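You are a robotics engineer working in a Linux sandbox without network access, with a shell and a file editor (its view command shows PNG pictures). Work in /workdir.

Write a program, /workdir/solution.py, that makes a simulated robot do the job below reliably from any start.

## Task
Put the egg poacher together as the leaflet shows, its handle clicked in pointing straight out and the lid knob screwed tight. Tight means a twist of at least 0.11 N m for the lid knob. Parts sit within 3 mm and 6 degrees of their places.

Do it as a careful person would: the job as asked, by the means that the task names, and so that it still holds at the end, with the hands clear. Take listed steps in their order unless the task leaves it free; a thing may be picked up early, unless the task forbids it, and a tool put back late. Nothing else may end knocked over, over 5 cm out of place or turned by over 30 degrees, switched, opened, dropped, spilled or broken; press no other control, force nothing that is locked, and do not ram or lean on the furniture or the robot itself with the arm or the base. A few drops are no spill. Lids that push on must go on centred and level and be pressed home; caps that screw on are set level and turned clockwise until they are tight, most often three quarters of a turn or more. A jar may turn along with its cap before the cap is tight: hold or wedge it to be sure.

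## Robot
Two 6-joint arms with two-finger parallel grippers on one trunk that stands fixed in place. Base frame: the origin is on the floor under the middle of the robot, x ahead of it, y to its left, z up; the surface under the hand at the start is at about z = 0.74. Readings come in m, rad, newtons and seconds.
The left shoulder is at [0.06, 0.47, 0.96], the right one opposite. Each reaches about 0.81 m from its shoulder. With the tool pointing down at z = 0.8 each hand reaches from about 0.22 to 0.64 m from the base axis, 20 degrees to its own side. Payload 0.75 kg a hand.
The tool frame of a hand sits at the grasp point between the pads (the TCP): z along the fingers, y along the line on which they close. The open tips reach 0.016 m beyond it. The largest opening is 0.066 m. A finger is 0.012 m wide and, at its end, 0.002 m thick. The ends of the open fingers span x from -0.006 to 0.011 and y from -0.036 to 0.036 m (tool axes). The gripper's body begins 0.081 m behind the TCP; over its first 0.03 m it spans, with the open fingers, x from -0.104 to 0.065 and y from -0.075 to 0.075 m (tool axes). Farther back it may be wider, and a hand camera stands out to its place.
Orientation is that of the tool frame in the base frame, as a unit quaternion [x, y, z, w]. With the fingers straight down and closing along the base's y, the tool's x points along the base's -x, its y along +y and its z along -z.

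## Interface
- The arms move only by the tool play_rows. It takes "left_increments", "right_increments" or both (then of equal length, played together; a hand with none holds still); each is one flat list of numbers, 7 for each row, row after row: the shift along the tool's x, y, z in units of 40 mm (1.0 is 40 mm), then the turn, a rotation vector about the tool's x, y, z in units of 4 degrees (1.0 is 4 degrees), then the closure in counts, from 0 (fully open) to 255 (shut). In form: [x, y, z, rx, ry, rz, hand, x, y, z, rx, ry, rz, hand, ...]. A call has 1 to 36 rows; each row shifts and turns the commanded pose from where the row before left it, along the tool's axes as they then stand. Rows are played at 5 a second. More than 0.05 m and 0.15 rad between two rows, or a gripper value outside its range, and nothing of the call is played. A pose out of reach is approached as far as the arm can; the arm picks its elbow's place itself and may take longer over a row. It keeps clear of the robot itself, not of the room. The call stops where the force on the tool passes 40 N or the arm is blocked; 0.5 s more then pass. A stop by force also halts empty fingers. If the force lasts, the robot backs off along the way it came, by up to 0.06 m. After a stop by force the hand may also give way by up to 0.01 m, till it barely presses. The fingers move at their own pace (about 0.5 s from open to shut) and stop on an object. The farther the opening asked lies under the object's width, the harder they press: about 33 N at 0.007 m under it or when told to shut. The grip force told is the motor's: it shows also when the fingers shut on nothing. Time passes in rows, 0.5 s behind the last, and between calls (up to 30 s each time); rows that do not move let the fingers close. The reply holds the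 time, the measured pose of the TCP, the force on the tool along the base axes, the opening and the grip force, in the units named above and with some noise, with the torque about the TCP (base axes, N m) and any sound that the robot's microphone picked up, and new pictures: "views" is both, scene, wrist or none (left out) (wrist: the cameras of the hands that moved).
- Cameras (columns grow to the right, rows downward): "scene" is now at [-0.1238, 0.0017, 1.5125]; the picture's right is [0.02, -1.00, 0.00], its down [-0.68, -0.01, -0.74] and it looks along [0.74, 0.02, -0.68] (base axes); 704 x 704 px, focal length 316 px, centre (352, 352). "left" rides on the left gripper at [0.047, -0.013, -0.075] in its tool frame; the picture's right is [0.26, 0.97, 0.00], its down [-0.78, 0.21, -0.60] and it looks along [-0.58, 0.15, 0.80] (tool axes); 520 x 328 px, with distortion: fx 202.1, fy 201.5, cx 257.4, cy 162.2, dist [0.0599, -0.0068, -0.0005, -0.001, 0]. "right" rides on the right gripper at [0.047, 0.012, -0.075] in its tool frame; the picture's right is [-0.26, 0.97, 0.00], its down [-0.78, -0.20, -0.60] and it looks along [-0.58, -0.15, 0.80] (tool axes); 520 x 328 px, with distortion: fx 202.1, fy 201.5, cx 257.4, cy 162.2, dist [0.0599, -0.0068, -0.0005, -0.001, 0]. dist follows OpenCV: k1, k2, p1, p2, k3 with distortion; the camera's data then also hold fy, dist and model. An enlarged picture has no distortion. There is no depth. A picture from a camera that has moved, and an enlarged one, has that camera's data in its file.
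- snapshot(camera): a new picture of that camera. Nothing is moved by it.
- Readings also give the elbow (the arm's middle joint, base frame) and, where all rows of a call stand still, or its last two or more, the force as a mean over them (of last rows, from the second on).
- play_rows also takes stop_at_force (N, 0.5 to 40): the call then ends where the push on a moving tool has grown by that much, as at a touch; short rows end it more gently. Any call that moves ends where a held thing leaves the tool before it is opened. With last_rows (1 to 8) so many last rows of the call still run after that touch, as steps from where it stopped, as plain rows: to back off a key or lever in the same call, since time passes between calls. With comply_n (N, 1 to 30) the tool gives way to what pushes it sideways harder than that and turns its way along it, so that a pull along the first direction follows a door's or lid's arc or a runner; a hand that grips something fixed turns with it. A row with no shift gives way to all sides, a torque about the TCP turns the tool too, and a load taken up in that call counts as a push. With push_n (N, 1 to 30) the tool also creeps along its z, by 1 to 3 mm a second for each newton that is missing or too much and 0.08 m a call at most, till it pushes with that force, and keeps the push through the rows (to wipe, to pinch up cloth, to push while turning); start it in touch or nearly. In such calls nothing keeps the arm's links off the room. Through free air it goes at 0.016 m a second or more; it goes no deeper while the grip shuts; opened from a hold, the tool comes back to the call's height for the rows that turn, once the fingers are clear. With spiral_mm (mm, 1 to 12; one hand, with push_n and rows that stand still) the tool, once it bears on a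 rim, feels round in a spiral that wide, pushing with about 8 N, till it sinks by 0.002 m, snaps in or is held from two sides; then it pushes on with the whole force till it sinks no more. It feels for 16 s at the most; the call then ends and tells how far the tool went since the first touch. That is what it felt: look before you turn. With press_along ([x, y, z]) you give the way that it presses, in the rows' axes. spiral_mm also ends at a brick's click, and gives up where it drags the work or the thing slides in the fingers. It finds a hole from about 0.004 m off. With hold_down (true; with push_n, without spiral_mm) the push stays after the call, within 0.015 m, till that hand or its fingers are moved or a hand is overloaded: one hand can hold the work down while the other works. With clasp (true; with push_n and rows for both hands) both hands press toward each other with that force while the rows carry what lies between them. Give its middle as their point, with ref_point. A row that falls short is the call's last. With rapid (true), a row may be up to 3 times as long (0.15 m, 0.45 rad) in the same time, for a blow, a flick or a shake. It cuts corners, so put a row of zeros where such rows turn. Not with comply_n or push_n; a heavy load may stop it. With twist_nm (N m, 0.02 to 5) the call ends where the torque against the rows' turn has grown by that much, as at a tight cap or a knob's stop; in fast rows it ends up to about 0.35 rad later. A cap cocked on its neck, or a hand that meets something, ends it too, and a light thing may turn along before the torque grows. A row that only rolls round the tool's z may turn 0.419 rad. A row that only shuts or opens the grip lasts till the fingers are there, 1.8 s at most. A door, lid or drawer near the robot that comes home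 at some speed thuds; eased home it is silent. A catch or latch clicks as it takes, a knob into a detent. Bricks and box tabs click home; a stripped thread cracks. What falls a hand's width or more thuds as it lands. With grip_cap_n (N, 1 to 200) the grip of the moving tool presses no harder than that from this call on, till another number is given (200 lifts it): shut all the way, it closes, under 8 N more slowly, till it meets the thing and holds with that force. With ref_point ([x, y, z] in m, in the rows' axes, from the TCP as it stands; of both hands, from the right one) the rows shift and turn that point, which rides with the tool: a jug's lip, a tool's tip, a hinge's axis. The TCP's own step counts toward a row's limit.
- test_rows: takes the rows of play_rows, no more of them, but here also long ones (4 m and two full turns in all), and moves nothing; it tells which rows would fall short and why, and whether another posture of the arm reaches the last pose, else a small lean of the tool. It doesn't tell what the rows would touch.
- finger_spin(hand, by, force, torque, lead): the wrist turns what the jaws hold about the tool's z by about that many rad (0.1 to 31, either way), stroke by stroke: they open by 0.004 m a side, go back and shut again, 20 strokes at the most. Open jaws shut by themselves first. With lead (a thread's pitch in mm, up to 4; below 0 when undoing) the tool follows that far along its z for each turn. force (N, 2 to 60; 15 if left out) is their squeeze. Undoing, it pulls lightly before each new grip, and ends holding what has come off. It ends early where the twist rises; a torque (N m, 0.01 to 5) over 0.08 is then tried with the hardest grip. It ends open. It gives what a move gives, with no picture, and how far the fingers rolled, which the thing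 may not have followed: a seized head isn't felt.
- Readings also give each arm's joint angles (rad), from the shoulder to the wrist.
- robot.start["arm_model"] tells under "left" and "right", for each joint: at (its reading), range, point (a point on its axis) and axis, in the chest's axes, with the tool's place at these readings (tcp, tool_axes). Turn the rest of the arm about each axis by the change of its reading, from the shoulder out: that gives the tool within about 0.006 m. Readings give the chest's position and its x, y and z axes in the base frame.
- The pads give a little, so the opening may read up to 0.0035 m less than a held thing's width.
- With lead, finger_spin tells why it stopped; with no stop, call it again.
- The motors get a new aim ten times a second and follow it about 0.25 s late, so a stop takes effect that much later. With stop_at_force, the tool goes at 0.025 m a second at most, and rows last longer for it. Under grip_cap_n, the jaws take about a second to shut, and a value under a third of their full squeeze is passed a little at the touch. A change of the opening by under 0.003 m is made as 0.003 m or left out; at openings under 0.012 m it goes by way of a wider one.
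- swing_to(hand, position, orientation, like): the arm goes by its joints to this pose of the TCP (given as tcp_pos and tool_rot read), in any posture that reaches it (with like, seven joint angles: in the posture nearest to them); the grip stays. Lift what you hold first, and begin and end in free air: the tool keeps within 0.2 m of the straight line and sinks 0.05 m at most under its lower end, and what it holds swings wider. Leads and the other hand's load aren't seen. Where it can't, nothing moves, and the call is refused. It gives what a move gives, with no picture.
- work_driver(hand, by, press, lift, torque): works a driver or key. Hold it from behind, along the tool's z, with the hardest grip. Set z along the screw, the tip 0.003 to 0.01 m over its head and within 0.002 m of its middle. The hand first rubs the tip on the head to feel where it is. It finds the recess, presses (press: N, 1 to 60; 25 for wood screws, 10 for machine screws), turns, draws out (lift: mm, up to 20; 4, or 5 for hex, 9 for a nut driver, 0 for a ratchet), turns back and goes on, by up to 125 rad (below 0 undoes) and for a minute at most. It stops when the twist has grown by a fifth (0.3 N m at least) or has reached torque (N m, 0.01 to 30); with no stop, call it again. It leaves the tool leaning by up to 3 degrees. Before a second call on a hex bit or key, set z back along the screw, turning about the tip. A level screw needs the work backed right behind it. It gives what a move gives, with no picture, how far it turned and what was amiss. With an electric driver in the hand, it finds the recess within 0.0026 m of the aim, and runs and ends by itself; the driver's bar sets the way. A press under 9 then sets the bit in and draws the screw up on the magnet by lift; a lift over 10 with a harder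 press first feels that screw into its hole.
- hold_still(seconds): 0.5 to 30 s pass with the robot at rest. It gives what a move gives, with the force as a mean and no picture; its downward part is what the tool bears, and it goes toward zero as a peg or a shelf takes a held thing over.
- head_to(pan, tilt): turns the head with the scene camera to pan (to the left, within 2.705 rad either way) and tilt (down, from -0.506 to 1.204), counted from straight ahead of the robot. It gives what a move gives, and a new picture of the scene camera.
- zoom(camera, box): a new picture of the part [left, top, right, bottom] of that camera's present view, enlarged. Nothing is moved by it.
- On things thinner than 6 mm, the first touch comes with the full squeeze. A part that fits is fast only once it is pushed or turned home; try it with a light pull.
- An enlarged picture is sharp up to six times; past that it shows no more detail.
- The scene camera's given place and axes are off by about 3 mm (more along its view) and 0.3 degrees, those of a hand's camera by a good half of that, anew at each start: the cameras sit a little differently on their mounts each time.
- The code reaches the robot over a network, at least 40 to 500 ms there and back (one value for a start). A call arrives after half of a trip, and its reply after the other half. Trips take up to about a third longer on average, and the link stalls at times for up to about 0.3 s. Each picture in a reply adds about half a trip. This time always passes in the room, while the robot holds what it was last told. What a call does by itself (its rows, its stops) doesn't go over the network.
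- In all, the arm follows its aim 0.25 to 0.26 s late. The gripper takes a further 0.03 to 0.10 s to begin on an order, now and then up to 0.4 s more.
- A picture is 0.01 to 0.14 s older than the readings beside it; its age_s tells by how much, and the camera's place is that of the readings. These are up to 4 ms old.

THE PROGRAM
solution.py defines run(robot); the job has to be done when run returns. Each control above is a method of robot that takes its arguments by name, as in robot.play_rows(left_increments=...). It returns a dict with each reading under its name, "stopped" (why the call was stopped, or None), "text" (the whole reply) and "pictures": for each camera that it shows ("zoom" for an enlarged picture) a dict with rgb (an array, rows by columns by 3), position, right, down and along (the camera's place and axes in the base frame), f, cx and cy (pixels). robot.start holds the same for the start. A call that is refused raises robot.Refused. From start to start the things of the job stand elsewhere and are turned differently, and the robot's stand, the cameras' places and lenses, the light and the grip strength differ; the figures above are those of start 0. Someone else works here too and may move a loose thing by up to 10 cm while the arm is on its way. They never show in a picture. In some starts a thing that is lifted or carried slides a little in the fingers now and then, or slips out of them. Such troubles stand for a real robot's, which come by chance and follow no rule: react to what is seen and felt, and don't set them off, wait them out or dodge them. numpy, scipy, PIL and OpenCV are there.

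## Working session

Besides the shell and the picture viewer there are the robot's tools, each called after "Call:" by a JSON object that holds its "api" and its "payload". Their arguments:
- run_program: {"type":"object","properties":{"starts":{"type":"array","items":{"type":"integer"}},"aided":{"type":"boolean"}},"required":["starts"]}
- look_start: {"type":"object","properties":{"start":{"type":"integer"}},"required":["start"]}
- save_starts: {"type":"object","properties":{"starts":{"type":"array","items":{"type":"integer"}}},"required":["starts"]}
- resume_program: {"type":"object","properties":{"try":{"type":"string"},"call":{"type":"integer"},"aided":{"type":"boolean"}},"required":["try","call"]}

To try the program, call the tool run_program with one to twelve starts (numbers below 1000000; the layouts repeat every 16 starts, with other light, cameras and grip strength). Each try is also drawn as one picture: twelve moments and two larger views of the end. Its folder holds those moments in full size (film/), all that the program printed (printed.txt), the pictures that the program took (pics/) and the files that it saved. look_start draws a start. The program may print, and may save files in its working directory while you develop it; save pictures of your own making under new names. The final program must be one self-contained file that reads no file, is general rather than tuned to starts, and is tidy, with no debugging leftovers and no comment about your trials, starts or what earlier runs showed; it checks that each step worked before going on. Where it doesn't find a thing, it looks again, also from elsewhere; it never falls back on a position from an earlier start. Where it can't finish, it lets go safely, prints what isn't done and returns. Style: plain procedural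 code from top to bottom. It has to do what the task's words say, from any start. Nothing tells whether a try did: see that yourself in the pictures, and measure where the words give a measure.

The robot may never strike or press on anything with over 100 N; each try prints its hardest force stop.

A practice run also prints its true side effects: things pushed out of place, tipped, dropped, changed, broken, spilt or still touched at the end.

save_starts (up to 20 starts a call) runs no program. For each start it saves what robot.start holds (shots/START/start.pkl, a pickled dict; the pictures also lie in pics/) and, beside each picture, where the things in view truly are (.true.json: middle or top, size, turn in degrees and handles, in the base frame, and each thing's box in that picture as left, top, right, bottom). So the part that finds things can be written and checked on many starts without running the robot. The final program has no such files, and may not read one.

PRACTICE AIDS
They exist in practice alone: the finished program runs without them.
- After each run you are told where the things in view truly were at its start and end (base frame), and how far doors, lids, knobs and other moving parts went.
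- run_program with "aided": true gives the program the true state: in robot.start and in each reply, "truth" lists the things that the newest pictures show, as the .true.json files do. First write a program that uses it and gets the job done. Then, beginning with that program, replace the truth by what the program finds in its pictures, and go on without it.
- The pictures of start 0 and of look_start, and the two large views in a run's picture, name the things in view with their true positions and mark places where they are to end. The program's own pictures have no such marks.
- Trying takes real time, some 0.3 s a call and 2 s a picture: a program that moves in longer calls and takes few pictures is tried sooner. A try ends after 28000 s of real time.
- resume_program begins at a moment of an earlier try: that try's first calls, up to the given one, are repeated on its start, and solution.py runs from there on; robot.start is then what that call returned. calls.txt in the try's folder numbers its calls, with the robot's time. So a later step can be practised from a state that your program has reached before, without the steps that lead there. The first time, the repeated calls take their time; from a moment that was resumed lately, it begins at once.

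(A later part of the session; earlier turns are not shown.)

View /workdir/runs/002_start0/pics/001_zoom.png

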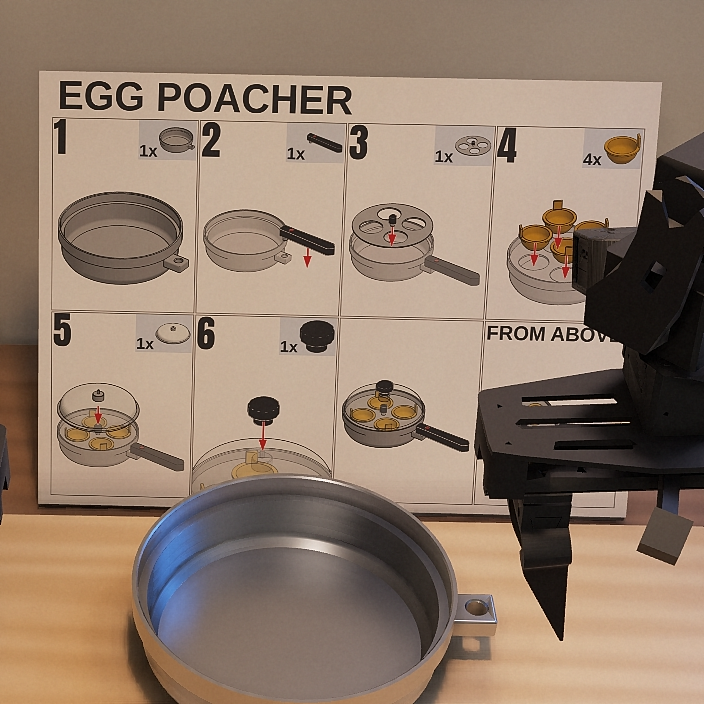

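View /workdir/runs/002_start0/pics/006_zoom.png

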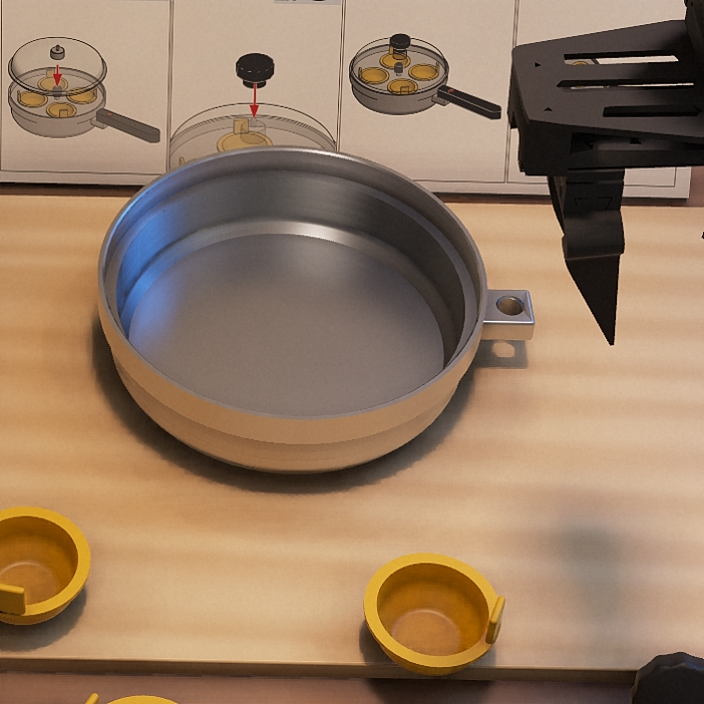

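View /workdir/runs/002_start0/pics/007_zoom.png

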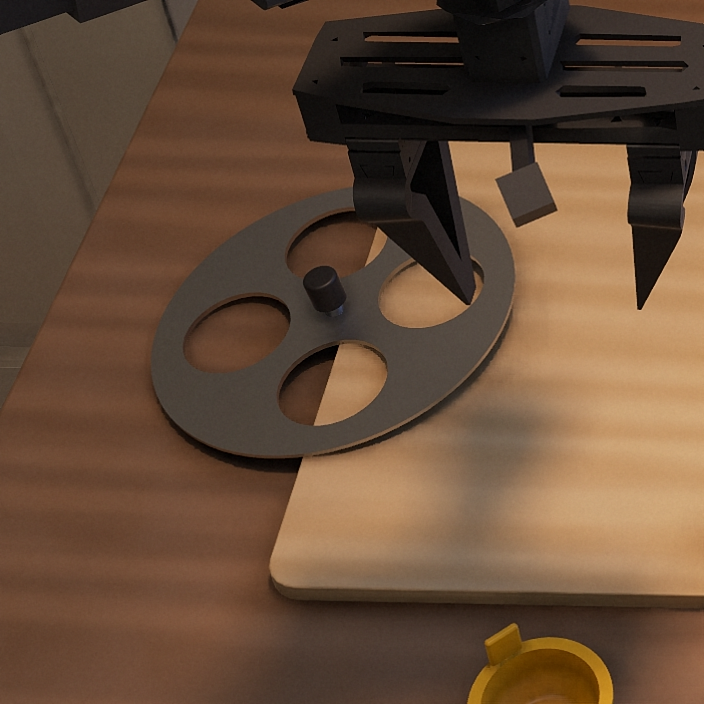

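View /workdir/runs/002_start0/pics/008_zoom.png

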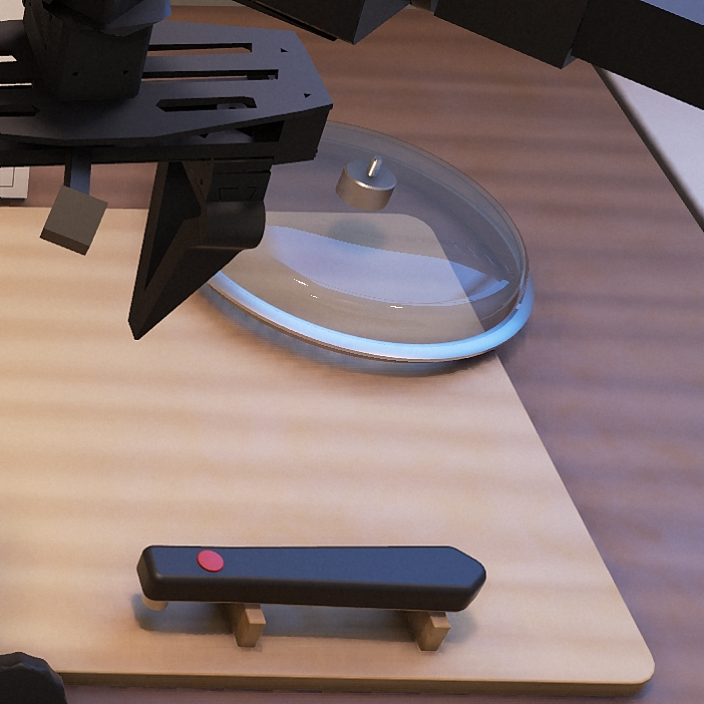

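View /workdir/runs/002_start0/pics/009_zoom.png

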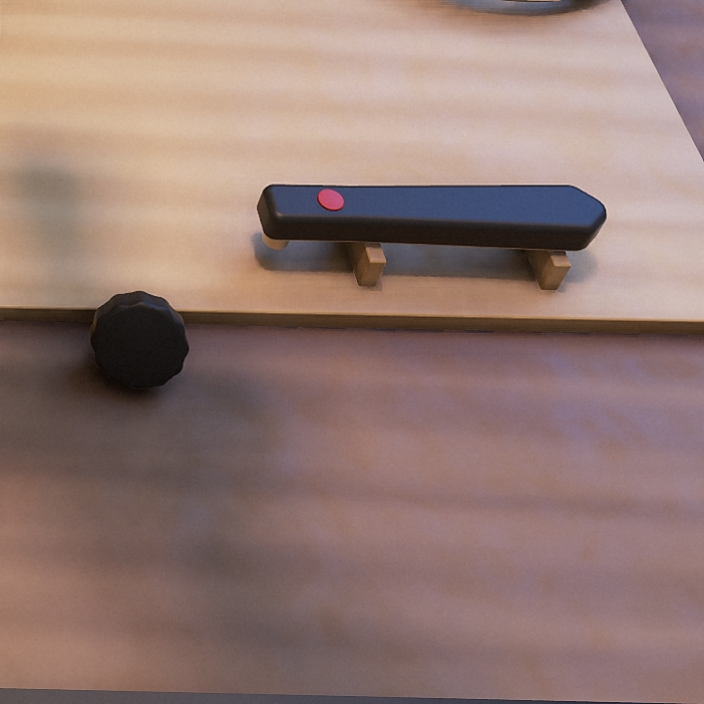

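```bash
cd /workdir; cat > ov.py <<'EOF'
import json,cv2,numpy as np,pickle
ims=[]
for s in range(16):
    st=pickle.load(open(f'shots/{s}/start.pkl','rb'))
    im=st['pictures']['scene']['rgb'][:,:,::-1]
    c=im[230:510,170:590]
    c=cv2.resize(c,None,fx=1.5,fy=1.5,interpolation=cv2.INTER_CUBIC)
    cv2.putText(c,str(s),(5,25),0,0.8,(0,255,0),2)
    ims.append(c)
    t=json.load(open(f'shots/{s}/pics/000_scene.true.json'))['things']
    print('---',s, st['left_tcp_pos'],st['right_tcp_pos'],st['chest position'],st['head pan, tilt'], st['pictures']['scene']['position'], st['pictures']['scene']['f'])
    for k in t: print('   ',k['name'],k['centre'],k['size'],k['yaw'],k['tilt'],k['foot_top_z'])
for j in range(4):
    cv2.imwrite(f'pics/ov{j}.png',np.vstack([np.hstack(ims[4*j+2*i:4*j+2*i+2]) for i in range(2)]))
EOF
python3 ov.py
```

```text
--- 0 [0.3904, 0.1452, 0.9744] [0.3675, -0.1964, 1.0184] [-0.0003, 0.0, 0.9599] [0.021, 0.742] [-0.1238  0.0017  1.5125] 316.0
    poacher insert [0.562, 0.318, 0.766] [0.194, 0.194, 0.029] -122.0 7 [0.736, 0.795]
    poaching cup [0.426, 0.056, 0.774] [0.063, 0.063, 0.044] 170.0 0 [0.752, 0.796]
    poaching cup [0.325, 0.166, 0.762] [0.063, 0.063, 0.044] 41.0 0 [0.74, 0.784]
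    poaching cup [0.33, -0.002, 0.762] [0.063, 0.063, 0.044] 60.0 0 [0.74, 0.784]
    poaching cup [0.403, -0.134, 0.774] [0.063, 0.063, 0.044] -114.0 0 [0.752, 0.796]
    glass poacher lid [0.683, -0.492, 0.782] [0.205, 0.205, 0.066] -144.0 6 [0.736, 0.828]
    lid knob [0.373, -0.246, 0.757] [0.042, 0.042, 0.028] -115.0 59 [0.727, 0.788]
    pan handle [0.425, -0.388, 0.775] [0.157, 0.028, 0.032] -90.0 0 [0.759, 0.791]
    beech pastry board [0.55, -0.12, 0.756] [0.86, 0.32, 0.032] -90.0 0 [0.74, 0.772]
    poacher pan [0.59, -0.088, 0.781] [0.231, 0.205, 0.058] -90.0 0 [0.752, 0.81]
--- 1 [0.3187, 0.1533, 1.0373] [0.2806, -0.0645, 1.0518] [-0.0, 0.0, 0.96] [0.044, 0.834] [-0.1281  0.0034  1.5051] 290.5
    poacher insert [0.677, 0.305, 0.766] [0.194, 0.194, 0.029] -167.0 0 [0.752, 0.781]
    poaching cup [0.354, 0.308, 0.762] [0.063, 0.063, 0.044] -5.0 0 [0.74, 0.784]
    poaching cup [0.33, 0.213, 0.762] [0.063, 0.063, 0.044] 139.0 0 [0.74, 0.784]
    poaching cup [0.34, 0.013, 0.762] [0.063, 0.063, 0.044] 58.0 0 [0.74, 0.784]
    poaching cup [0.413, -0.203, 0.774] [0.063, 0.063, 0.044] -12.0 0 [0.752, 0.796]
    glass poacher lid [0.602, -0.476, 0.785] [0.205, 0.205, 0.066] 57.0 0 [0.752, 0.818]
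    lid knob [0.335, -0.083, 0.754] [0.042, 0.042, 0.028] -163.0 0 [0.74, 0.768]
    pan handle [0.425, -0.338, 0.775] [0.157, 0.028, 0.032] -90.0 0 [0.759, 0.791]
    beech pastry board [0.55, -0.07, 0.756] [0.86, 0.32, 0.032] -90.0 0 [0.74, 0.772]
    poacher pan [0.59, -0.038, 0.781] [0.231, 0.205, 0.058] -90.0 0 [0.752, 0.81]
--- 2 [0.3203, 0.1485, 1.0327] [0.2799, -0.0679, 1.0533] [-0.0, 0.0001, 0.9601] [-0.054, 0.991] [-0.137  -0.0038  1.4934] 343.3
    poacher insert [0.655, 0.273, 0.766] [0.194, 0.194, 0.029] -10.0 0 [0.752, 0.781]
    poaching cup [0.339, 0.29, 0.762] [0.063, 0.063, 0.044] 103.0 0 [0.74, 0.784]
    poaching cup [0.458, 0.333, 0.766] [0.063, 0.063, 0.044] -52.0 22 [0.73, 0.803]
    poaching cup [0.328, -0.163, 0.762] [0.063, 0.063, 0.044] 82.0 0 [0.74, 0.784]
    poaching cup [0.353, 0.033, 0.762] [0.063, 0.063, 0.044] -143.0 0 [0.74, 0.784]
    glass poacher lid [0.6, -0.44, 0.785] [0.205, 0.205, 0.066] -90.0 0 [0.752, 0.818]
    lid knob [0.505, -0.247, 0.766] [0.042, 0.042, 0.028] 117.0 0 [0.752, 0.78]
    pan handle [0.425, -0.388, 0.775] [0.157, 0.028, 0.032] -90.0 0 [0.759, 0.791]
    beech pastry board [0.55, -0.12, 0.756] [0.86, 0.32, 0.032] -90.0 0 [0.74, 0.772]
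    poacher pan [0.59, -0.088, 0.781] [0.231, 0.205, 0.058] -90.0 0 [0.752, 0.81]
--- 3 [0.3181, 0.1534, 1.0344] [0.2644, -0.1152, 1.0683] [0.0, 0.0001, 0.96] [-0.113, 0.984] [-0.1369 -0.008   1.4939] 315.2
    poacher insert [0.656, 0.236, 0.766] [0.194, 0.194, 0.029] 177.0 0 [0.752, 0.781]
    poaching cup [0.478, 0.309, 0.774] [0.063, 0.063, 0.044] -173.0 0 [0.752, 0.796]
    poaching cup [0.449, 0.209, 0.774] [0.063, 0.063, 0.044] -21.0 0 [0.752, 0.796]
    poaching cup [0.327, 0.18, 0.762] [0.063, 0.063, 0.044] 150.0 0 [0.74, 0.784]
    poaching cup [0.341, -0.3, 0.762] [0.063, 0.063, 0.044] -136.0 0 [0.74, 0.784]
    glass poacher lid [0.687, -0.49, 0.782] [0.205, 0.205, 0.066] -62.0 6 [0.736, 0.829]
    lid knob [0.352, -0.067, 0.754] [0.042, 0.042, 0.028] -166.0 0 [0.74, 0.768]
    pan handle [0.425, -0.388, 0.775] [0.157, 0.028, 0.032] -90.0 0 [0.759, 0.791]
    beech pastry board [0.55, -0.12, 0.756] [0.86, 0.32, 0.032] -90.0 0 [0.74, 0.772]
    poacher pan [0.59, -0.088, 0.781] [0.231, 0.205, 0.058] -90.0 0 [0.752, 0.81]
--- 4 [0.348, 0.0503, 0.9734] [0.4128, -0.3234, 1.0003] [-0.0001, 0.0, 0.9601] [-0.195, 1.037] [-0.1409 -0.0131  1.4903] 337.5
    poacher insert [0.574, 0.191, 0.766] [0.194, 0.194, 0.029] 68.0 0 [0.752, 0.781]
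    poaching cup [0.372, 0.206, 0.767] [0.063, 0.063, 0.044] 167.0 30 [0.729, 0.805]
    poaching cup [0.344, 0.004, 0.762] [0.063, 0.063, 0.044] -96.0 0 [0.74, 0.784]
    poaching cup [0.432, -0.078, 0.774] [0.063, 0.063, 0.044] 87.0 0 [0.752, 0.796]
    poaching cup [0.328, -0.223, 0.762] [0.063, 0.063, 0.044] 96.0 0 [0.74, 0.784]
    glass poacher lid [0.667, -0.557, 0.782] [0.205, 0.205, 0.066] 85.0 6 [0.735, 0.829]
    lid knob [0.337, -0.392, 0.754] [0.042, 0.042, 0.028] -31.0 0 [0.74, 0.768]
    pan handle [0.425, -0.438, 0.775] [0.157, 0.028, 0.032] -90.0 0 [0.759, 0.791]
    beech pastry board [0.55, -0.17, 0.756] [0.86, 0.32, 0.032] -90.0 0 [0.74, 0.772]
    poacher pan [0.59, -0.138, 0.781] [0.231, 0.205, 0.058] -90.0 0 [0.752, 0.81]
--- 5 [0.3475, 0.0565, 0.974] [0.4085, -0.326, 1.0151] [-0.0001, 0.0001, 0.96] [-0.201, 0.883] [-0.1321 -0.0152  1.5014] 270.9
    poacher insert [0.639, 0.143, 0.766] [0.194, 0.194, 0.029] 92.0 0 [0.752, 0.781]
    poaching cup [0.383, -0.138, 0.762] [0.063, 0.063, 0.044] -28.0 0 [0.74, 0.784]
    poaching cup [0.388, 0.191, 0.762] [0.063, 0.063, 0.044] -85.0 0 [0.74, 0.784]
    poaching cup [0.411, 0.034, 0.762] [0.063, 0.063, 0.044] 149.0 0 [0.74, 0.784]
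    poaching cup [0.411, -0.26, 0.762] [0.063, 0.063, 0.044] -6.0 0 [0.74, 0.784]
    glass poacher lid [0.687, -0.604, 0.784] [0.205, 0.205, 0.066] 112.0 7 [0.737, 0.832]
    lid knob [0.419, -0.418, 0.754] [0.042, 0.042, 0.028] -102.0 0 [0.74, 0.768]
    pan handle [0.475, -0.488, 0.775] [0.157, 0.028, 0.032] -90.0 0 [0.759, 0.791]
    beech pastry board [0.6, -0.22, 0.756] [0.86, 0.32, 0.032] -90.0 0 [0.74, 0.772]
    poacher pan [0.64, -0.188, 0.781] [0.231, 0.205, 0.058] -90.0 0 [0.752, 0.81]
--- 6 [0.3025, 0.1827, 1.0719] [0.327, -0.1305, 0.9955] [0.0001, 0.0, 0.9601] [0.079, 1.009] [-0.1381  0.0054  1.4921] 297.2
    poacher insert [0.648, 0.272, 0.766] [0.194, 0.194, 0.029] 81.0 0 [0.752, 0.781]
    poaching cup [0.454, 0.36, 0.774] [0.063, 0.063, 0.044] -48.0 0 [0.752, 0.796]
    poaching cup [0.37, 0.204, 0.767] [0.063, 0.063, 0.044] 99.0 26 [0.731, 0.803]
    poaching cup [0.431, -0.176, 0.774] [0.063, 0.063, 0.044] -36.0 0 [0.752, 0.796]
    poaching cup [0.354, -0.058, 0.762] [0.063, 0.063, 0.044] -60.0 0 [0.74, 0.784]
    glass poacher lid [0.644, -0.475, 0.783] [0.205, 0.205, 0.066] -117.0 6 [0.735, 0.83]
    lid knob [0.364, -0.27, 0.754] [0.042, 0.042, 0.028] -167.0 0 [0.74, 0.768]
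    pan handle [0.425, -0.338, 0.775] [0.157, 0.028, 0.032] -90.0 0 [0.759, 0.791]
    beech pastry board [0.55, -0.07, 0.756] [0.86, 0.32, 0.032] -90.0 0 [0.74, 0.772]
    poacher pan [0.59, -0.038, 0.781] [0.231, 0.205, 0.058] -90.0 0 [0.752, 0.81]
--- 7 [0.3403, 0.2422, 1.1009] [0.2712, -0.0982, 1.0557] [-0.0001, 0.0, 0.9601] [-0.161, 0.897] [-0.1324 -0.0122  1.5002] 293.0
    poacher insert [0.586, 0.298, 0.766] [0.194, 0.194, 0.029] 97.0 0 [0.752, 0.781]
    poaching cup [0.396, 0.339, 0.774] [0.063, 0.063, 0.044] -175.0 0 [0.752, 0.796]
    poaching cup [0.432, 0.217, 0.774] [0.063, 0.063, 0.044] -180.0 0 [0.752, 0.796]
    poaching cup [0.343, 0.161, 0.762] [0.063, 0.063, 0.044] 89.0 0 [0.74, 0.784]
    poaching cup [0.418, -0.003, 0.774] [0.063, 0.063, 0.044] 94.0 0 [0.752, 0.796]
    glass poacher lid [0.591, -0.427, 0.785] [0.205, 0.205, 0.066] -107.0 0 [0.752, 0.818]
    lid knob [0.362, -0.153, 0.754] [0.042, 0.042, 0.028] 22.0 0 [0.74, 0.768]
    pan handle [0.425, -0.337, 0.775] [0.157, 0.028, 0.032] -90.0 0 [0.759, 0.791]
    beech pastry board [0.55, -0.07, 0.756] [0.86, 0.32, 0.032] -90.0 0 [0.74, 0.772]
    poacher pan [0.59, -0.038, 0.781] [0.231, 0.205, 0.058] -90.0 0 [0.752, 0.81]
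--- 8 [0.3865, 0.2385, 1.0469] [0.3421, -0.0816, 0.9741] [-0.0002, 0.0002, 0.96] [-0.016, 0.829] [-1.2780e-01 -1.3000e-03  1.5055e+00] 300.2
    poacher insert [0.625, 0.286, 0.766] [0.194, 0.194, 0.029] -105.0 0 [0.752, 0.781]
    poaching cup [0.451, 0.131, 0.774] [0.063, 0.063, 0.044] 111.0 0 [0.752, 0.796]
    poaching cup [0.346, 0.359, 0.762] [0.063, 0.063, 0.044] -158.0 0 [0.74, 0.784]
    poaching cup [0.328, 0.1, 0.762] [0.063, 0.063, 0.044] 156.0 0 [0.74, 0.784]
    poaching cup [0.398, -0.079, 0.774] [0.063, 0.063, 0.044] -119.0 0 [0.752, 0.796]
    glass poacher lid [0.613, -0.434, 0.785] [0.205, 0.205, 0.066] 108.0 0 [0.752, 0.818]
    lid knob [0.34, -0.324, 0.754] [0.042, 0.042, 0.028] -88.0 0 [0.74, 0.768]
    pan handle [0.425, -0.338, 0.775] [0.157, 0.028, 0.032] -90.0 0 [0.759, 0.791]
    beech pastry board [0.55, -0.07, 0.756] [0.86, 0.32, 0.032] -90.0 0 [0.74, 0.772]
    poacher pan [0.59, -0.038, 0.781] [0.231, 0.205, 0.058] -90.0 0 [0.752, 0.81]
--- 9 [0.2738, 0.0914, 1.0865] [0.321, -0.1457, 1.0005] [-0.0001, 0.0, 0.96] [-0.213, 0.723] [-0.1249 -0.0177  1.5142] 285.6
    poacher insert [0.615, 0.231, 0.766] [0.194, 0.194, 0.029] -98.0 0 [0.752, 0.781]
    poaching cup [0.432, 0.215, 0.774] [0.063, 0.063, 0.044] 0.0 0 [0.752, 0.796]
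    poaching cup [0.35, 0.184, 0.762] [0.063, 0.063, 0.044] -95.0 0 [0.74, 0.784]
    poaching cup [0.329, 0.027, 0.762] [0.063, 0.063, 0.044] -71.0 0 [0.74, 0.784]
    poaching cup [0.37, -0.136, 0.767] [0.063, 0.063, 0.044] -123.0 25 [0.728, 0.805]
    glass poacher lid [0.567, -0.479, 0.785] [0.205, 0.205, 0.066] -7.0 0 [0.752, 0.818]
    lid knob [0.342, -0.307, 0.754] [0.042, 0.042, 0.028] -106.0 0 [0.74, 0.768]
    pan handle [0.425, -0.438, 0.775] [0.157, 0.028, 0.032] -90.0 0 [0.759, 0.791]
    beech pastry board [0.55, -0.17, 0.756] [0.86, 0.32, 0.032] -90.0 0 [0.74, 0.772]
    poacher pan [0.59, -0.138, 0.781] [0.231, 0.205, 0.058] -90.0 0 [0.752, 0.81]
--- 10 [0.3214, 0.1467, 1.0356] [0.2628, -0.1203, 1.0692] [0.0, -0.0, 0.96] [-0.103, 0.983] [-0.1366 -0.0073  1.494 ] 310.3
    poacher insert [0.637, 0.258, 0.766] [0.194, 0.194, 0.029] -92.0 0 [0.752, 0.781]
    poaching cup [0.342, 0.28, 0.762] [0.063, 0.063, 0.044] 90.0 0 [0.74, 0.784]
    poaching cup [0.346, -0.018, 0.762] [0.063, 0.063, 0.044] -5.0 0 [0.74, 0.784]
    poaching cup [0.428, 0.176, 0.774] [0.063, 0.063, 0.044] -145.0 0 [0.752, 0.796]
    poaching cup [0.432, -0.029, 0.774] [0.063, 0.063, 0.044] 180.0 0 [0.752, 0.796]
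    glass poacher lid [0.696, -0.466, 0.784] [0.205, 0.205, 0.066] -95.0 6 [0.737, 0.83]
    lid knob [0.419, -0.137, 0.766] [0.042, 0.042, 0.028] 98.0 0 [0.752, 0.78]
    pan handle [0.425, -0.388, 0.775] [0.157, 0.028, 0.032] -90.0 0 [0.759, 0.791]
    poacher pan [0.59, -0.088, 0.781] [0.231, 0.205, 0.058] -90.0 0 [0.752, 0.81]
    beech pastry board [0.55, -0.12, 0.756] [0.86, 0.32, 0.032] -90.0 0 [0.74, 0.772]
--- 11 [0.2587, 0.1291, 1.0901] [0.3421, -0.083, 0.9743] [0.0001, -0.0001, 0.9599] [0.009, 0.892] [-1.3100e-01  8.0000e-04  1.5007e+00] 339.4
    poacher insert [0.629, 0.301, 0.766] [0.194, 0.194, 0.029] 12.0 0 [0.752, 0.781]
    poaching cup [0.337, 0.099, 0.762] [0.063, 0.063, 0.044] -47.0 0 [0.74, 0.784]
    poaching cup [0.372, 0.243, 0.767] [0.063, 0.063, 0.044] -66.0 28 [0.728, 0.807]
    poaching cup [0.43, -0.087, 0.774] [0.063, 0.063, 0.044] -148.0 0 [0.752, 0.796]
    poaching cup [0.336, -0.1, 0.762] [0.063, 0.063, 0.044] -13.0 0 [0.74, 0.784]
    glass poacher lid [0.642, -0.448, 0.784] [0.205, 0.205, 0.066] 135.0 7 [0.738, 0.831]
    lid knob [0.342, -0.254, 0.754] [0.042, 0.042, 0.028] -112.0 0 [0.74, 0.768]
    pan handle [0.425, -0.338, 0.775] [0.157, 0.028, 0.032] -90.0 0 [0.759, 0.791]
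    beech pastry board [0.55, -0.07, 0.756] [0.86, 0.32, 0.032] -90.0 0 [0.74, 0.772]
    poacher pan [0.59, -0.038, 0.781] [0.231, 0.205, 0.058] -90.0 0 [0.752, 0.81]
--- 12 [0.3035, 0.1806, 1.0873] [0.342, -0.0831, 0.9743] [-0.0, 0.0, 0.96] [-0.112, 0.747] [-0.1245 -0.0092  1.5122] 286.3
    poacher insert [0.636, 0.251, 0.766] [0.194, 0.194, 0.029] 127.0 0 [0.752, 0.781]
    poaching cup [0.346, 0.03, 0.762] [0.063, 0.063, 0.044] -173.0 0 [0.74, 0.784]
    poaching cup [0.328, 0.199, 0.762] [0.063, 0.063, 0.044] -153.0 0 [0.74, 0.784]
    poaching cup [0.332, -0.077, 0.762] [0.063, 0.063, 0.044] 16.0 0 [0.74, 0.784]
    poaching cup [0.436, 0.152, 0.774] [0.063, 0.063, 0.044] 23.0 0 [0.752, 0.796]
    glass poacher lid [0.679, -0.492, 0.782] [0.205, 0.205, 0.066] 41.0 6 [0.737, 0.828]
    lid knob [0.452, -0.183, 0.766] [0.042, 0.042, 0.028] -90.0 0 [0.752, 0.78]
    pan handle [0.425, -0.388, 0.775] [0.157, 0.028, 0.032] -90.0 0 [0.759, 0.791]
    beech pastry board [0.55, -0.12, 0.756] [0.86, 0.32, 0.032] -90.0 0 [0.74, 0.772]
    poacher pan [0.59, -0.088, 0.781] [0.231, 0.205, 0.058] -90.0 0 [0.752, 0.81]
--- 13 [0.2659, 0.1138, 1.084] [0.3658, -0.1992, 0.9974] [-0.0001, -0.0001, 0.9601] [-0.141, 0.754] [-0.1251 -0.0116  1.5117] 265.5
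    poacher insert [0.583, 0.272, 0.766] [0.194, 0.194, 0.029] 1.0 0 [0.752, 0.781]
    poaching cup [0.401, 0.29, 0.774] [0.063, 0.063, 0.044] 92.0 0 [0.752, 0.796]
    poaching cup [0.462, 0.084, 0.774] [0.063, 0.063, 0.044] -164.0 0 [0.752, 0.796]
    poaching cup [0.329, 0.0, 0.762] [0.063, 0.063, 0.044] 105.0 0 [0.74, 0.784]
    poaching cup [0.345, -0.314, 0.762] [0.063, 0.063, 0.044] -92.0 0 [0.74, 0.784]
    glass poacher lid [0.605, -0.464, 0.785] [0.205, 0.205, 0.066] 101.0 0 [0.752, 0.818]
    lid knob [0.405, -0.057, 0.766] [0.042, 0.042, 0.028] 178.0 0 [0.752, 0.78]
    pan handle [0.425, -0.388, 0.775] [0.157, 0.028, 0.032] -90.0 0 [0.759, 0.791]
    beech pastry board [0.55, -0.12, 0.756] [0.86, 0.32, 0.032] -90.0 0 [0.74, 0.772]
    poacher pan [0.59, -0.088, 0.781] [0.231, 0.205, 0.058] -90.0 0 [0.752, 0.81]
--- 14 [0.2786, 0.0755, 1.0666] [0.3164, -0.1567, 1.0867] [0.0001, 0.0002, 0.96] [-0.065, 0.775] [-0.1253 -0.0053  1.51  ] 291.6
    poacher insert [0.597, 0.249, 0.766] [0.194, 0.194, 0.029] 8.0 0 [0.752, 0.781]
    poaching cup [0.416, 0.246, 0.774] [0.063, 0.063, 0.044] -57.0 0 [0.752, 0.796]
    poaching cup [0.356, 0.122, 0.762] [0.063, 0.063, 0.044] -54.0 0 [0.74, 0.784]
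    poaching cup [0.346, -0.141, 0.762] [0.063, 0.063, 0.044] 91.0 0 [0.74, 0.784]
    poaching cup [0.428, -0.312, 0.774] [0.063, 0.063, 0.044] 92.0 0 [0.752, 0.796]
    glass poacher lid [0.62, -0.571, 0.785] [0.205, 0.205, 0.066] 69.0 0 [0.752, 0.818]
    lid knob [0.343, -0.213, 0.754] [0.042, 0.042, 0.028] 162.0 0 [0.74, 0.768]
    pan handle [0.425, -0.437, 0.775] [0.157, 0.028, 0.032] -90.0 0 [0.759, 0.791]
    beech pastry board [0.55, -0.17, 0.756] [0.86, 0.32, 0.032] -90.0 0 [0.74, 0.772]
    poacher pan [0.59, -0.138, 0.781] [0.231, 0.205, 0.058] -90.0 0 [0.752, 0.81]
--- 15 [0.4457, 0.3762, 1.0501] [0.2798, -0.0712, 1.0525] [0.0, -0.0001, 0.9598] [-0.093, 1.026] [-0.1392 -0.0063  1.491 ] 362.5
    poacher insert [0.663, 0.245, 0.766] [0.194, 0.194, 0.029] -68.0 0 [0.752, 0.781]
    poaching cup [0.362, 0.3, 0.762] [0.063, 0.063, 0.044] 163.0 0 [0.74, 0.784]
    poaching cup [0.464, 0.119, 0.774] [0.063, 0.063, 0.044] -110.0 0 [0.752, 0.796]
    poaching cup [0.351, -0.13, 0.762] [0.063, 0.063, 0.044] -173.0 0 [0.74, 0.784]
    poaching cup [0.335, 0.152, 0.762] [0.063, 0.063, 0.044] -148.0 0 [0.74, 0.784]
    glass poacher lid [0.607, -0.394, 0.785] [0.205, 0.205, 0.066] 0.0 0 [0.752, 0.818]
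    lid knob [0.328, 0.05, 0.754] [0.042, 0.042, 0.028] -84.0 0 [0.74, 0.768]
    pan handle [0.425, -0.388, 0.775] [0.157, 0.028, 0.032] -90.0 0 [0.759, 0.791]
    beech pastry board [0.55, -0.12, 0.756] [0.86, 0.32, 0.032] -90.0 0 [0.74, 0.772]
    poacher pan [0.59, -0.088, 0.781] [0.231, 0.205, 0.058] -90.0 0 [0.752, 0.81]
```

View /workdir/pics/ov0.png

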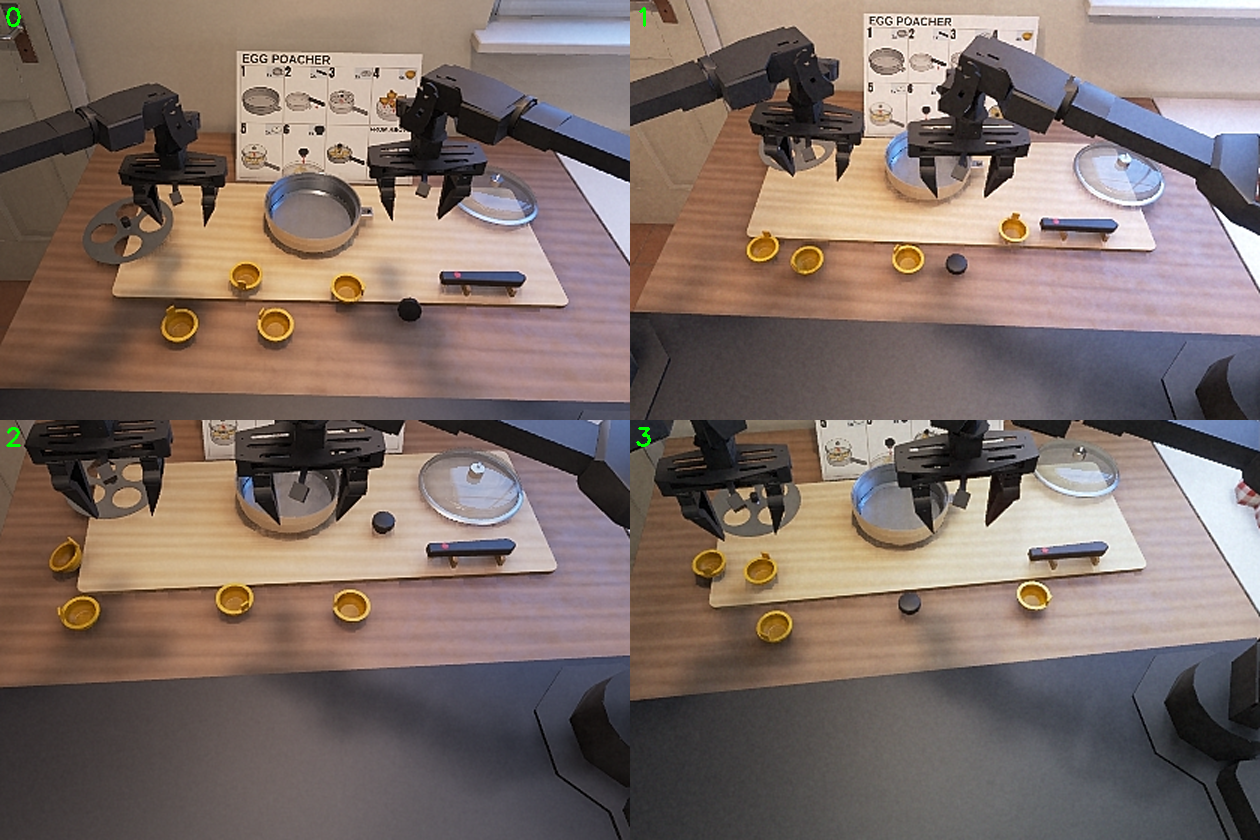

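View /workdir/pics/ov1.png

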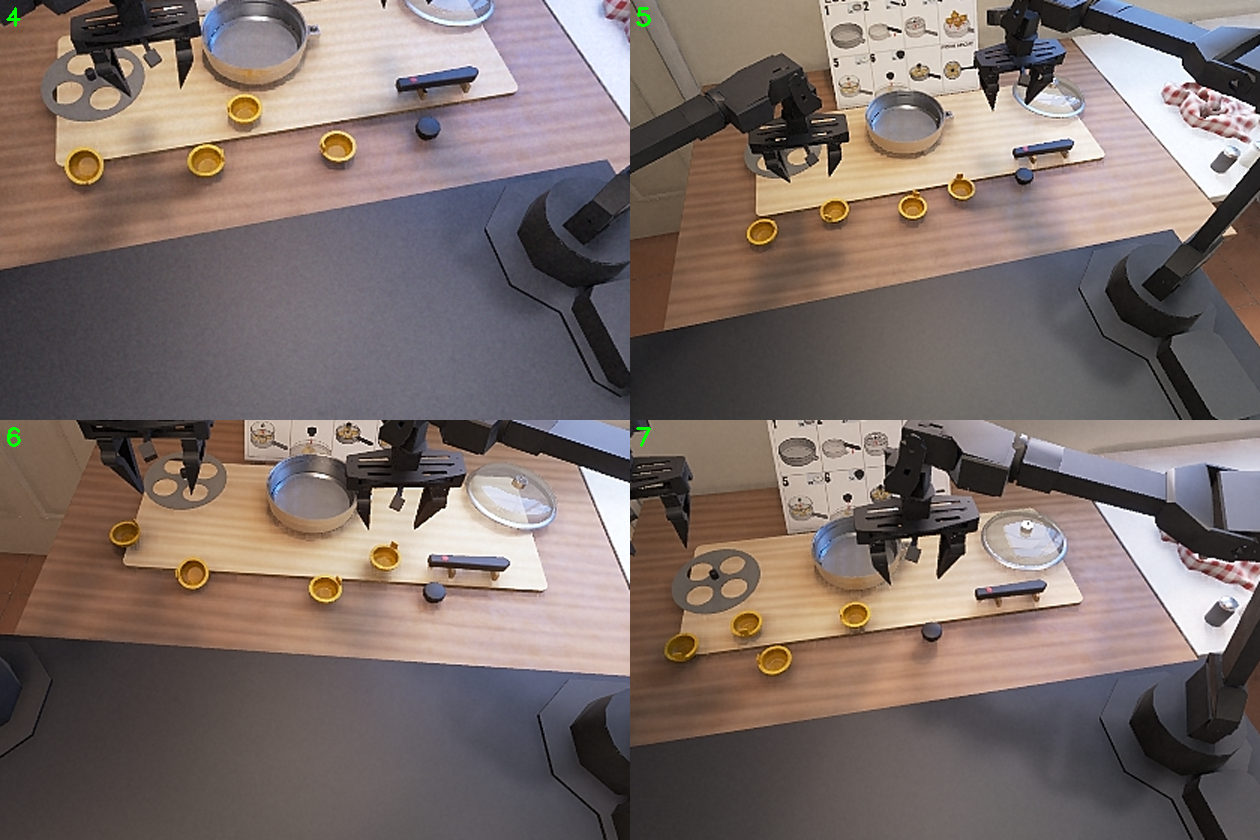

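View /workdir/pics/ov2.png

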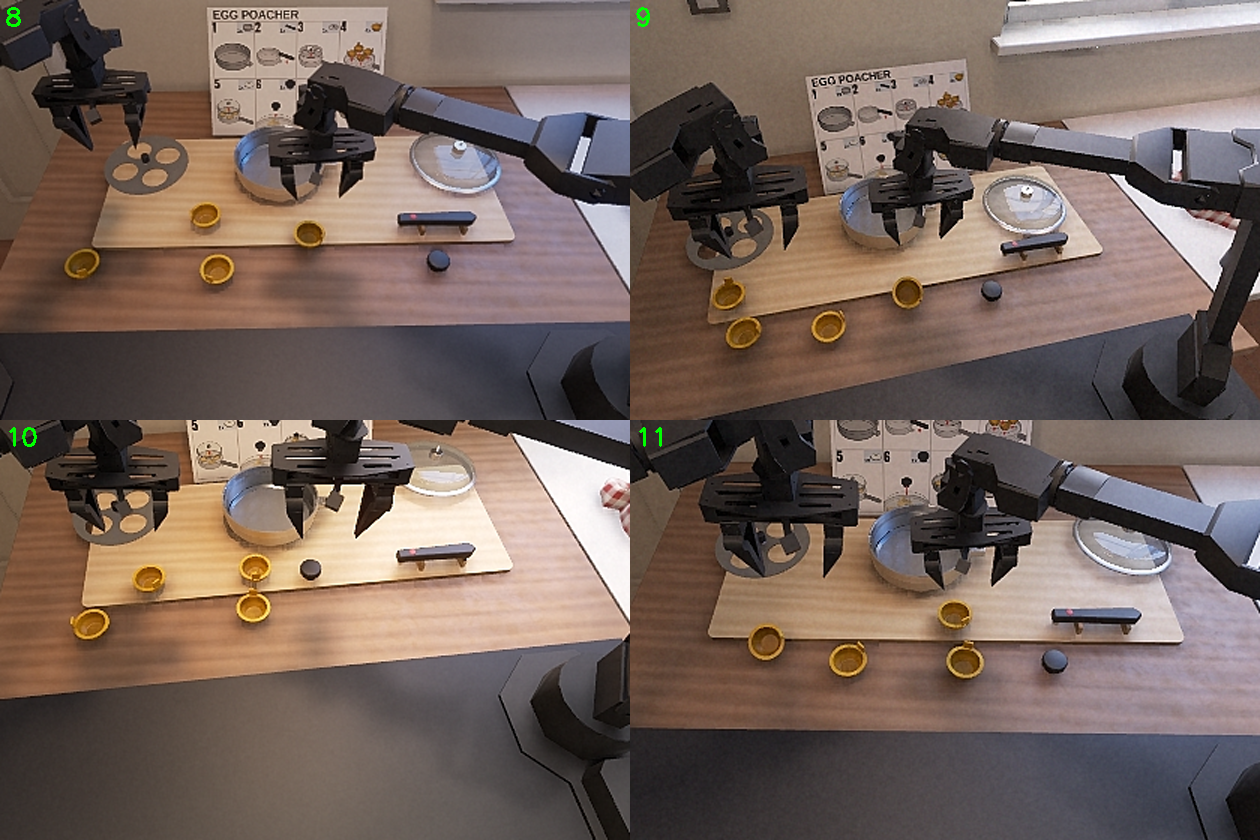

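View /workdir/pics/ov3.png

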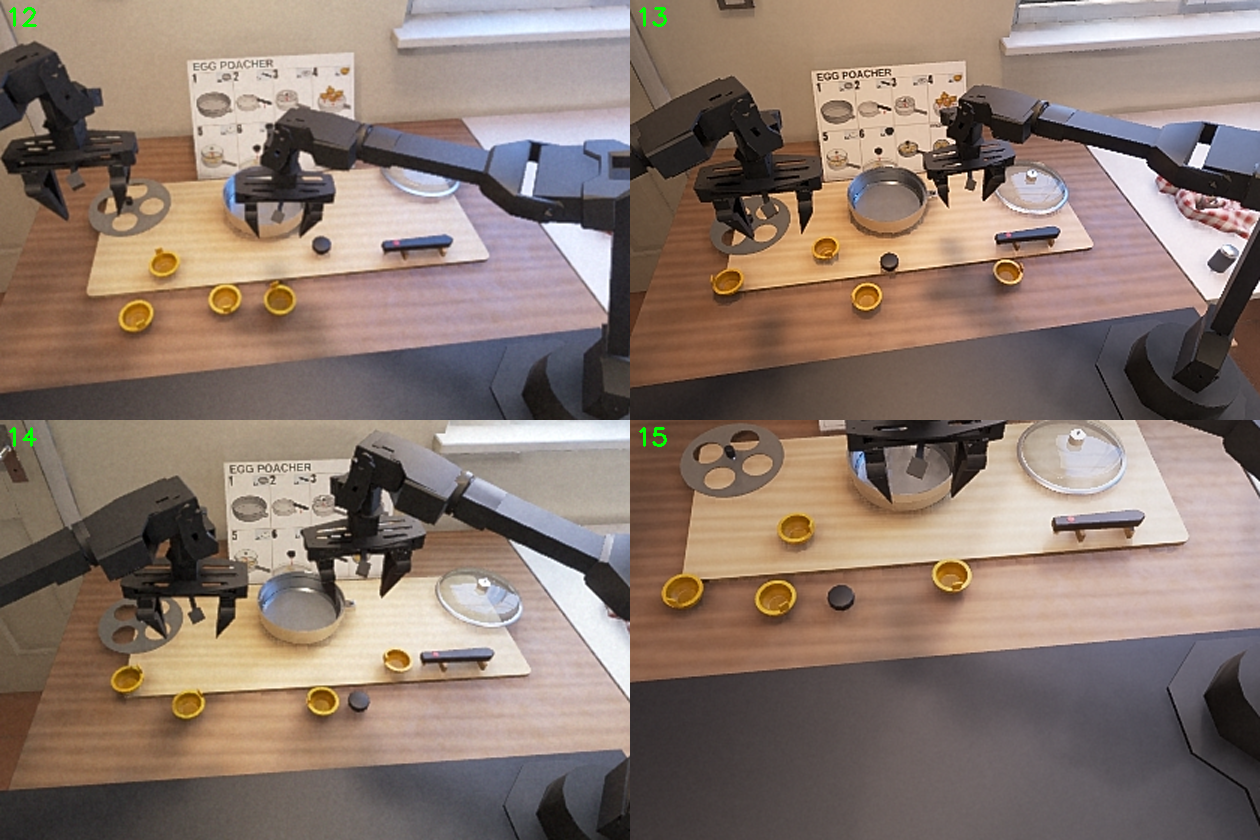

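```bash
cd /workdir; cat > solution.py <<'EOF'
import numpy as np, pickle, os, sys
from scipy.spatial.transform import Rotation as Rot
np.set_printoptions(precision=4,suppress=True,linewidth=200)
def pose(r,h): return np.array(r[h+'_tcp_pos']), Rot.from_quat(r[h+'_tool_rot'])
def down(yaw): return Rot.from_euler('z',yaw,degrees=True)*Rot.from_quat([0,1,0,0])
def rows(p0,R0,p1,R1,g,step=0.03,astep=0.12,n=None,tail=0):
    rv=(R0.inv()*R1).as_rotvec()
    n=n or max(1,int(np.ceil(max(np.linalg.norm(p1-p0)/step,np.linalg.norm(rv)/astep))))
    out=[]
    for i in range(n):
        Ri=R0*Rot.from_rotvec(rv*i/n)
        out+=list(Ri.inv().apply((p1-p0)/n)/0.04)+list(np.degrees(rv/n)/4)+[g]
    out+=[0,0,0,0,0,0,g]*tail
    return [float(v) for v in out]
def run(robot):
    print(os.getcwd(), os.listdir('.'), os.path.exists('/workdir/ov.py'), sys.version)
    r=robot.start
    cmd={h:pose(r,h) for h in ('left','right')}
    def go(h,p,R,g=0,**k):
        p=np.array(p,float)
        r=robot.play_rows(**{h+'_increments':rows(*cmd[h],p,R,g,**k)},views='none')
        cmd[h]=(p,R)
        q,Q=pose(r,h)
        print(h,'t',r['time'],'to',p,'err mm',(q-p)*1000,'deg',np.degrees((Q*R.inv()).as_rotvec()),r['stopped'],r[h+'_ft_force'],r[h+'_joint angles'])
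        return r
    r=go('left',[0.35,0.45,1.0],down(0)); print(r['text']); print({k:v for k,v in r.items() if k!='text'})
    for i in range(3): go('left',[0.35,0.45,1.0],down(0))
    r=go('right',[0.35,-0.5,1.0],down(0))
    for i in range(2): go('right',[0.35,-0.5,1.0],down(0))
    r=robot.snapshot(camera='scene'); print(r['text'])
    for box in ([325,258,460,393],[385,262,455,332],[385,295,455,365]):
        r=robot.zoom(camera='scene',box=box)
    # close views
    for p,yaw in (([0.59,-0.17,0.90],90),([0.59,-0.19,0.90],-90),([0.425,-0.33,0.86],-90),([0.39,-0.246,0.84],0),([0.40,-0.134,0.84],0),([0.68,-0.49,0.90],0)):
        q,Q=cmd['right']
        go('right',[q[0],q[1],0.95],Q)
        go('right',[p[0],p[1],0.95],down(yaw))
        r=go('right',p,down(yaw),tail=3)
        r=robot.snapshot(camera='right')
        print(r['text'],{k:v for k,v in r['pictures']['right'].items() if k!='rgb'})
        r=robot.zoom(camera='right',box=[130,0,390,200])
        print(r['text'],{k:v for k,v in r['pictures']['zoom'].items() if k!='rgb'},r['pictures']['zoom']['rgb'].shape, r.keys())
EOF
```

```text
(no output)
```

Call:
{"api": "run_program", "payload": {"starts": [0], "aided": true}}

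```text
start 0: the program ran to its end; ended at 64 s after 41 calls; force stops 0; side effects: none; picture: runs/003_start0/film.png
truly, at the start (base frame, m): poacher insert middle [0.562, 0.318, 0.766], turned -122.0 degrees; poaching cup middle [0.426, 0.056, 0.774], turned 170.0 degrees; poaching cup middle [0.325, 0.166, 0.762], turned 41.0 degrees; poaching cup middle [0.33, -0.002, 0.762], turned 60.0 degrees; poaching cup middle [0.403, -0.134, 0.774], turned -114.0 degrees; glass poacher lid middle [0.683, -0.492, 0.782], turned -144.0 degrees; lid knob middle [0.373, -0.246, 0.757], turned -115.0 degrees; pan handle middle [0.425, -0.388, 0.775], turned -90.0 degrees; beech pastry board middle [0.55, -0.12, 0.756], turned -90.0 degrees; poacher pan middle [0.59, -0.088, 0.781], turned -90.0 degrees
truly, at the end (base frame, m): poacher insert middle [0.562, 0.318, 0.766], turned -122.0 degrees; poaching cup middle [0.426, 0.056, 0.774], turned 170.0 degrees; poaching cup middle [0.325, 0.166, 0.762], turned 41.0 degrees; poaching cup middle [0.33, -0.002, 0.762], turned 60.0 degrees; poaching cup middle [0.403, -0.134, 0.774], turned -114.0 degrees; glass poacher lid middle [0.683, -0.492, 0.782], turned -144.0 degrees; lid knob middle [0.373, -0.246, 0.757], turned -115.0 degrees; pan handle middle [0.425, -0.388, 0.775], turned -90.0 degrees; pepper pot middle [0.305, -0.805, 0.773], turned -90.0 degrees; red checked napkin middle [0.497, -0.924, 0.76], its own corners [[0.551, -0.855, 0.741], [0.599, -0.94, 0.741], [0.378, -1.015, 0.746], [0.36, -0.939, 0.741]], 27% lying open; beech pastry board middle [0.55, -0.12, 0.756], turned -90.0 degrees
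s an f, cx and cy of its own', 'truth', 'pictures'])
right t 50.0 to [ 0.39  -0.246  0.95 ] err mm [-33.   -3.1  -8.8] deg [-0.4589  0.6883 -8.4896] None [0.3, 0.7, -4.3] [0.639, 0.117, 0.0, 1.829, 0.002, 1.211, 0.785]
right t 51.7 to [ 0.4   -0.134  0.95 ] err mm [-16.5  -5.2  -0.1] deg [ 0.2295 -0.1147 -8.1467] None [-4.8, -5.3, -0.9] [0.796, 0.391, 0.0, 1.398, 0.002, 1.349, 0.937]
right t 54.0 to [ 0.4   -0.134  0.84 ] err mm [-13.7  -2.2   5.3] deg [ 0.4589 -0.4589 -8.261 ] None [0.4, 0.7, 2.8] [0.796, 0.525, 0.0, 1.55, 0.0, 1.058, 0.941]
taken {'position': array([ 0.3412, -0.1187,  0.9209]), 'right': array([0.394 , 0.919 , 0.0096]), 'down': array([ 0.7331, -0.3205,  0.5999]), 'along': array([ 0.5544, -0.2294, -0.8   ]), 'f': 202.1, 'cx': 257.4, 'cy': 162.2, 'fy': 201.5, 'dist': array([ 0.0599, -0.0068, -0.0005, -0.001 ,  0.    ]), 'model': 'radial', 'age_s': 0.046}
1.68 times; it has an f, cx and cy of its own {'position': array([ 0.3411, -0.1188,  0.9208]), 'right': array([0.394 , 0.919 , 0.0093]), 'down': array([ 0.7332, -0.3204,  0.5998]), 'along': array([ 0.5542, -0.2295, -0.8001]), 'f': 339.1, 'cx': 255.4, 'cy': 263.8, 'age_s': 0.026} (327, 520, 3) dict_keys(['stopped', 'text', '1.68 times; it has an f, cx and cy of its own', 'truth', 'pictures'])
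right t 56.9 to [ 0.4   -0.134  0.95 ] err mm [-16.6  -5.3 -12. ] deg [-1.0325  0.8031 -8.375 ] None [1.2, 1.5, -3.5] [0.796, 0.417, 0.0, 1.398, 0.0, 1.349, 0.941]
right t 60.9 to [ 0.68 -0.49  0.95] err mm [-71.1 -39.5  -3.1] deg [ 0.5736  0.2294 -8.6039] None [-11.4, 0.4, -1.1] [-0.112, 0.78, 0.0, 0.738, 0.012, 1.628, 0.038]
right t 62.9 to [ 0.68 -0.49  0.9 ] err mm [-69.9 -39.3  -2.8] deg [ 0.6883  0.3441 -8.7182] None [5.0, -1.8, 1.9] [-0.112, 0.796, 0.0, 0.876, 0.012, 1.477, 0.038]
taken {'position': array([ 0.5657, -0.512 ,  0.9738]), 'right': array([0.3998, 0.9166, 0.0093]), 'down': array([ 0.7383, -0.3281,  0.5892]), 'along': array([ 0.5431, -0.2287, -0.8079]), 'f': 202.1, 'cx': 257.4, 'cy': 162.2, 'fy': 201.5, 'dist': array([ 0.0599, -0.0068, -0.0005, -0.001 ,  0.    ]), 'model': 'radial', 'age_s': 0.025}
1.68 times; it has an f, cx and cy of its own {'position': array([ 0.5657, -0.5119,  0.9737]), 'right': array([0.3998, 0.9166, 0.0093]), 'down': array([ 0.7385, -0.3281,  0.589 ]), 'along': array([ 0.543 , -0.2286, -0.808 ]), 'f': 339.1, 'cx': 255.4, 'cy': 263.8, 'age_s': 0.028} (327, 520, 3) dict_keys(['stopped', 'text', '1.68 times; it has an f, cx and cy of its own', 'truth', 'pictures'])
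```

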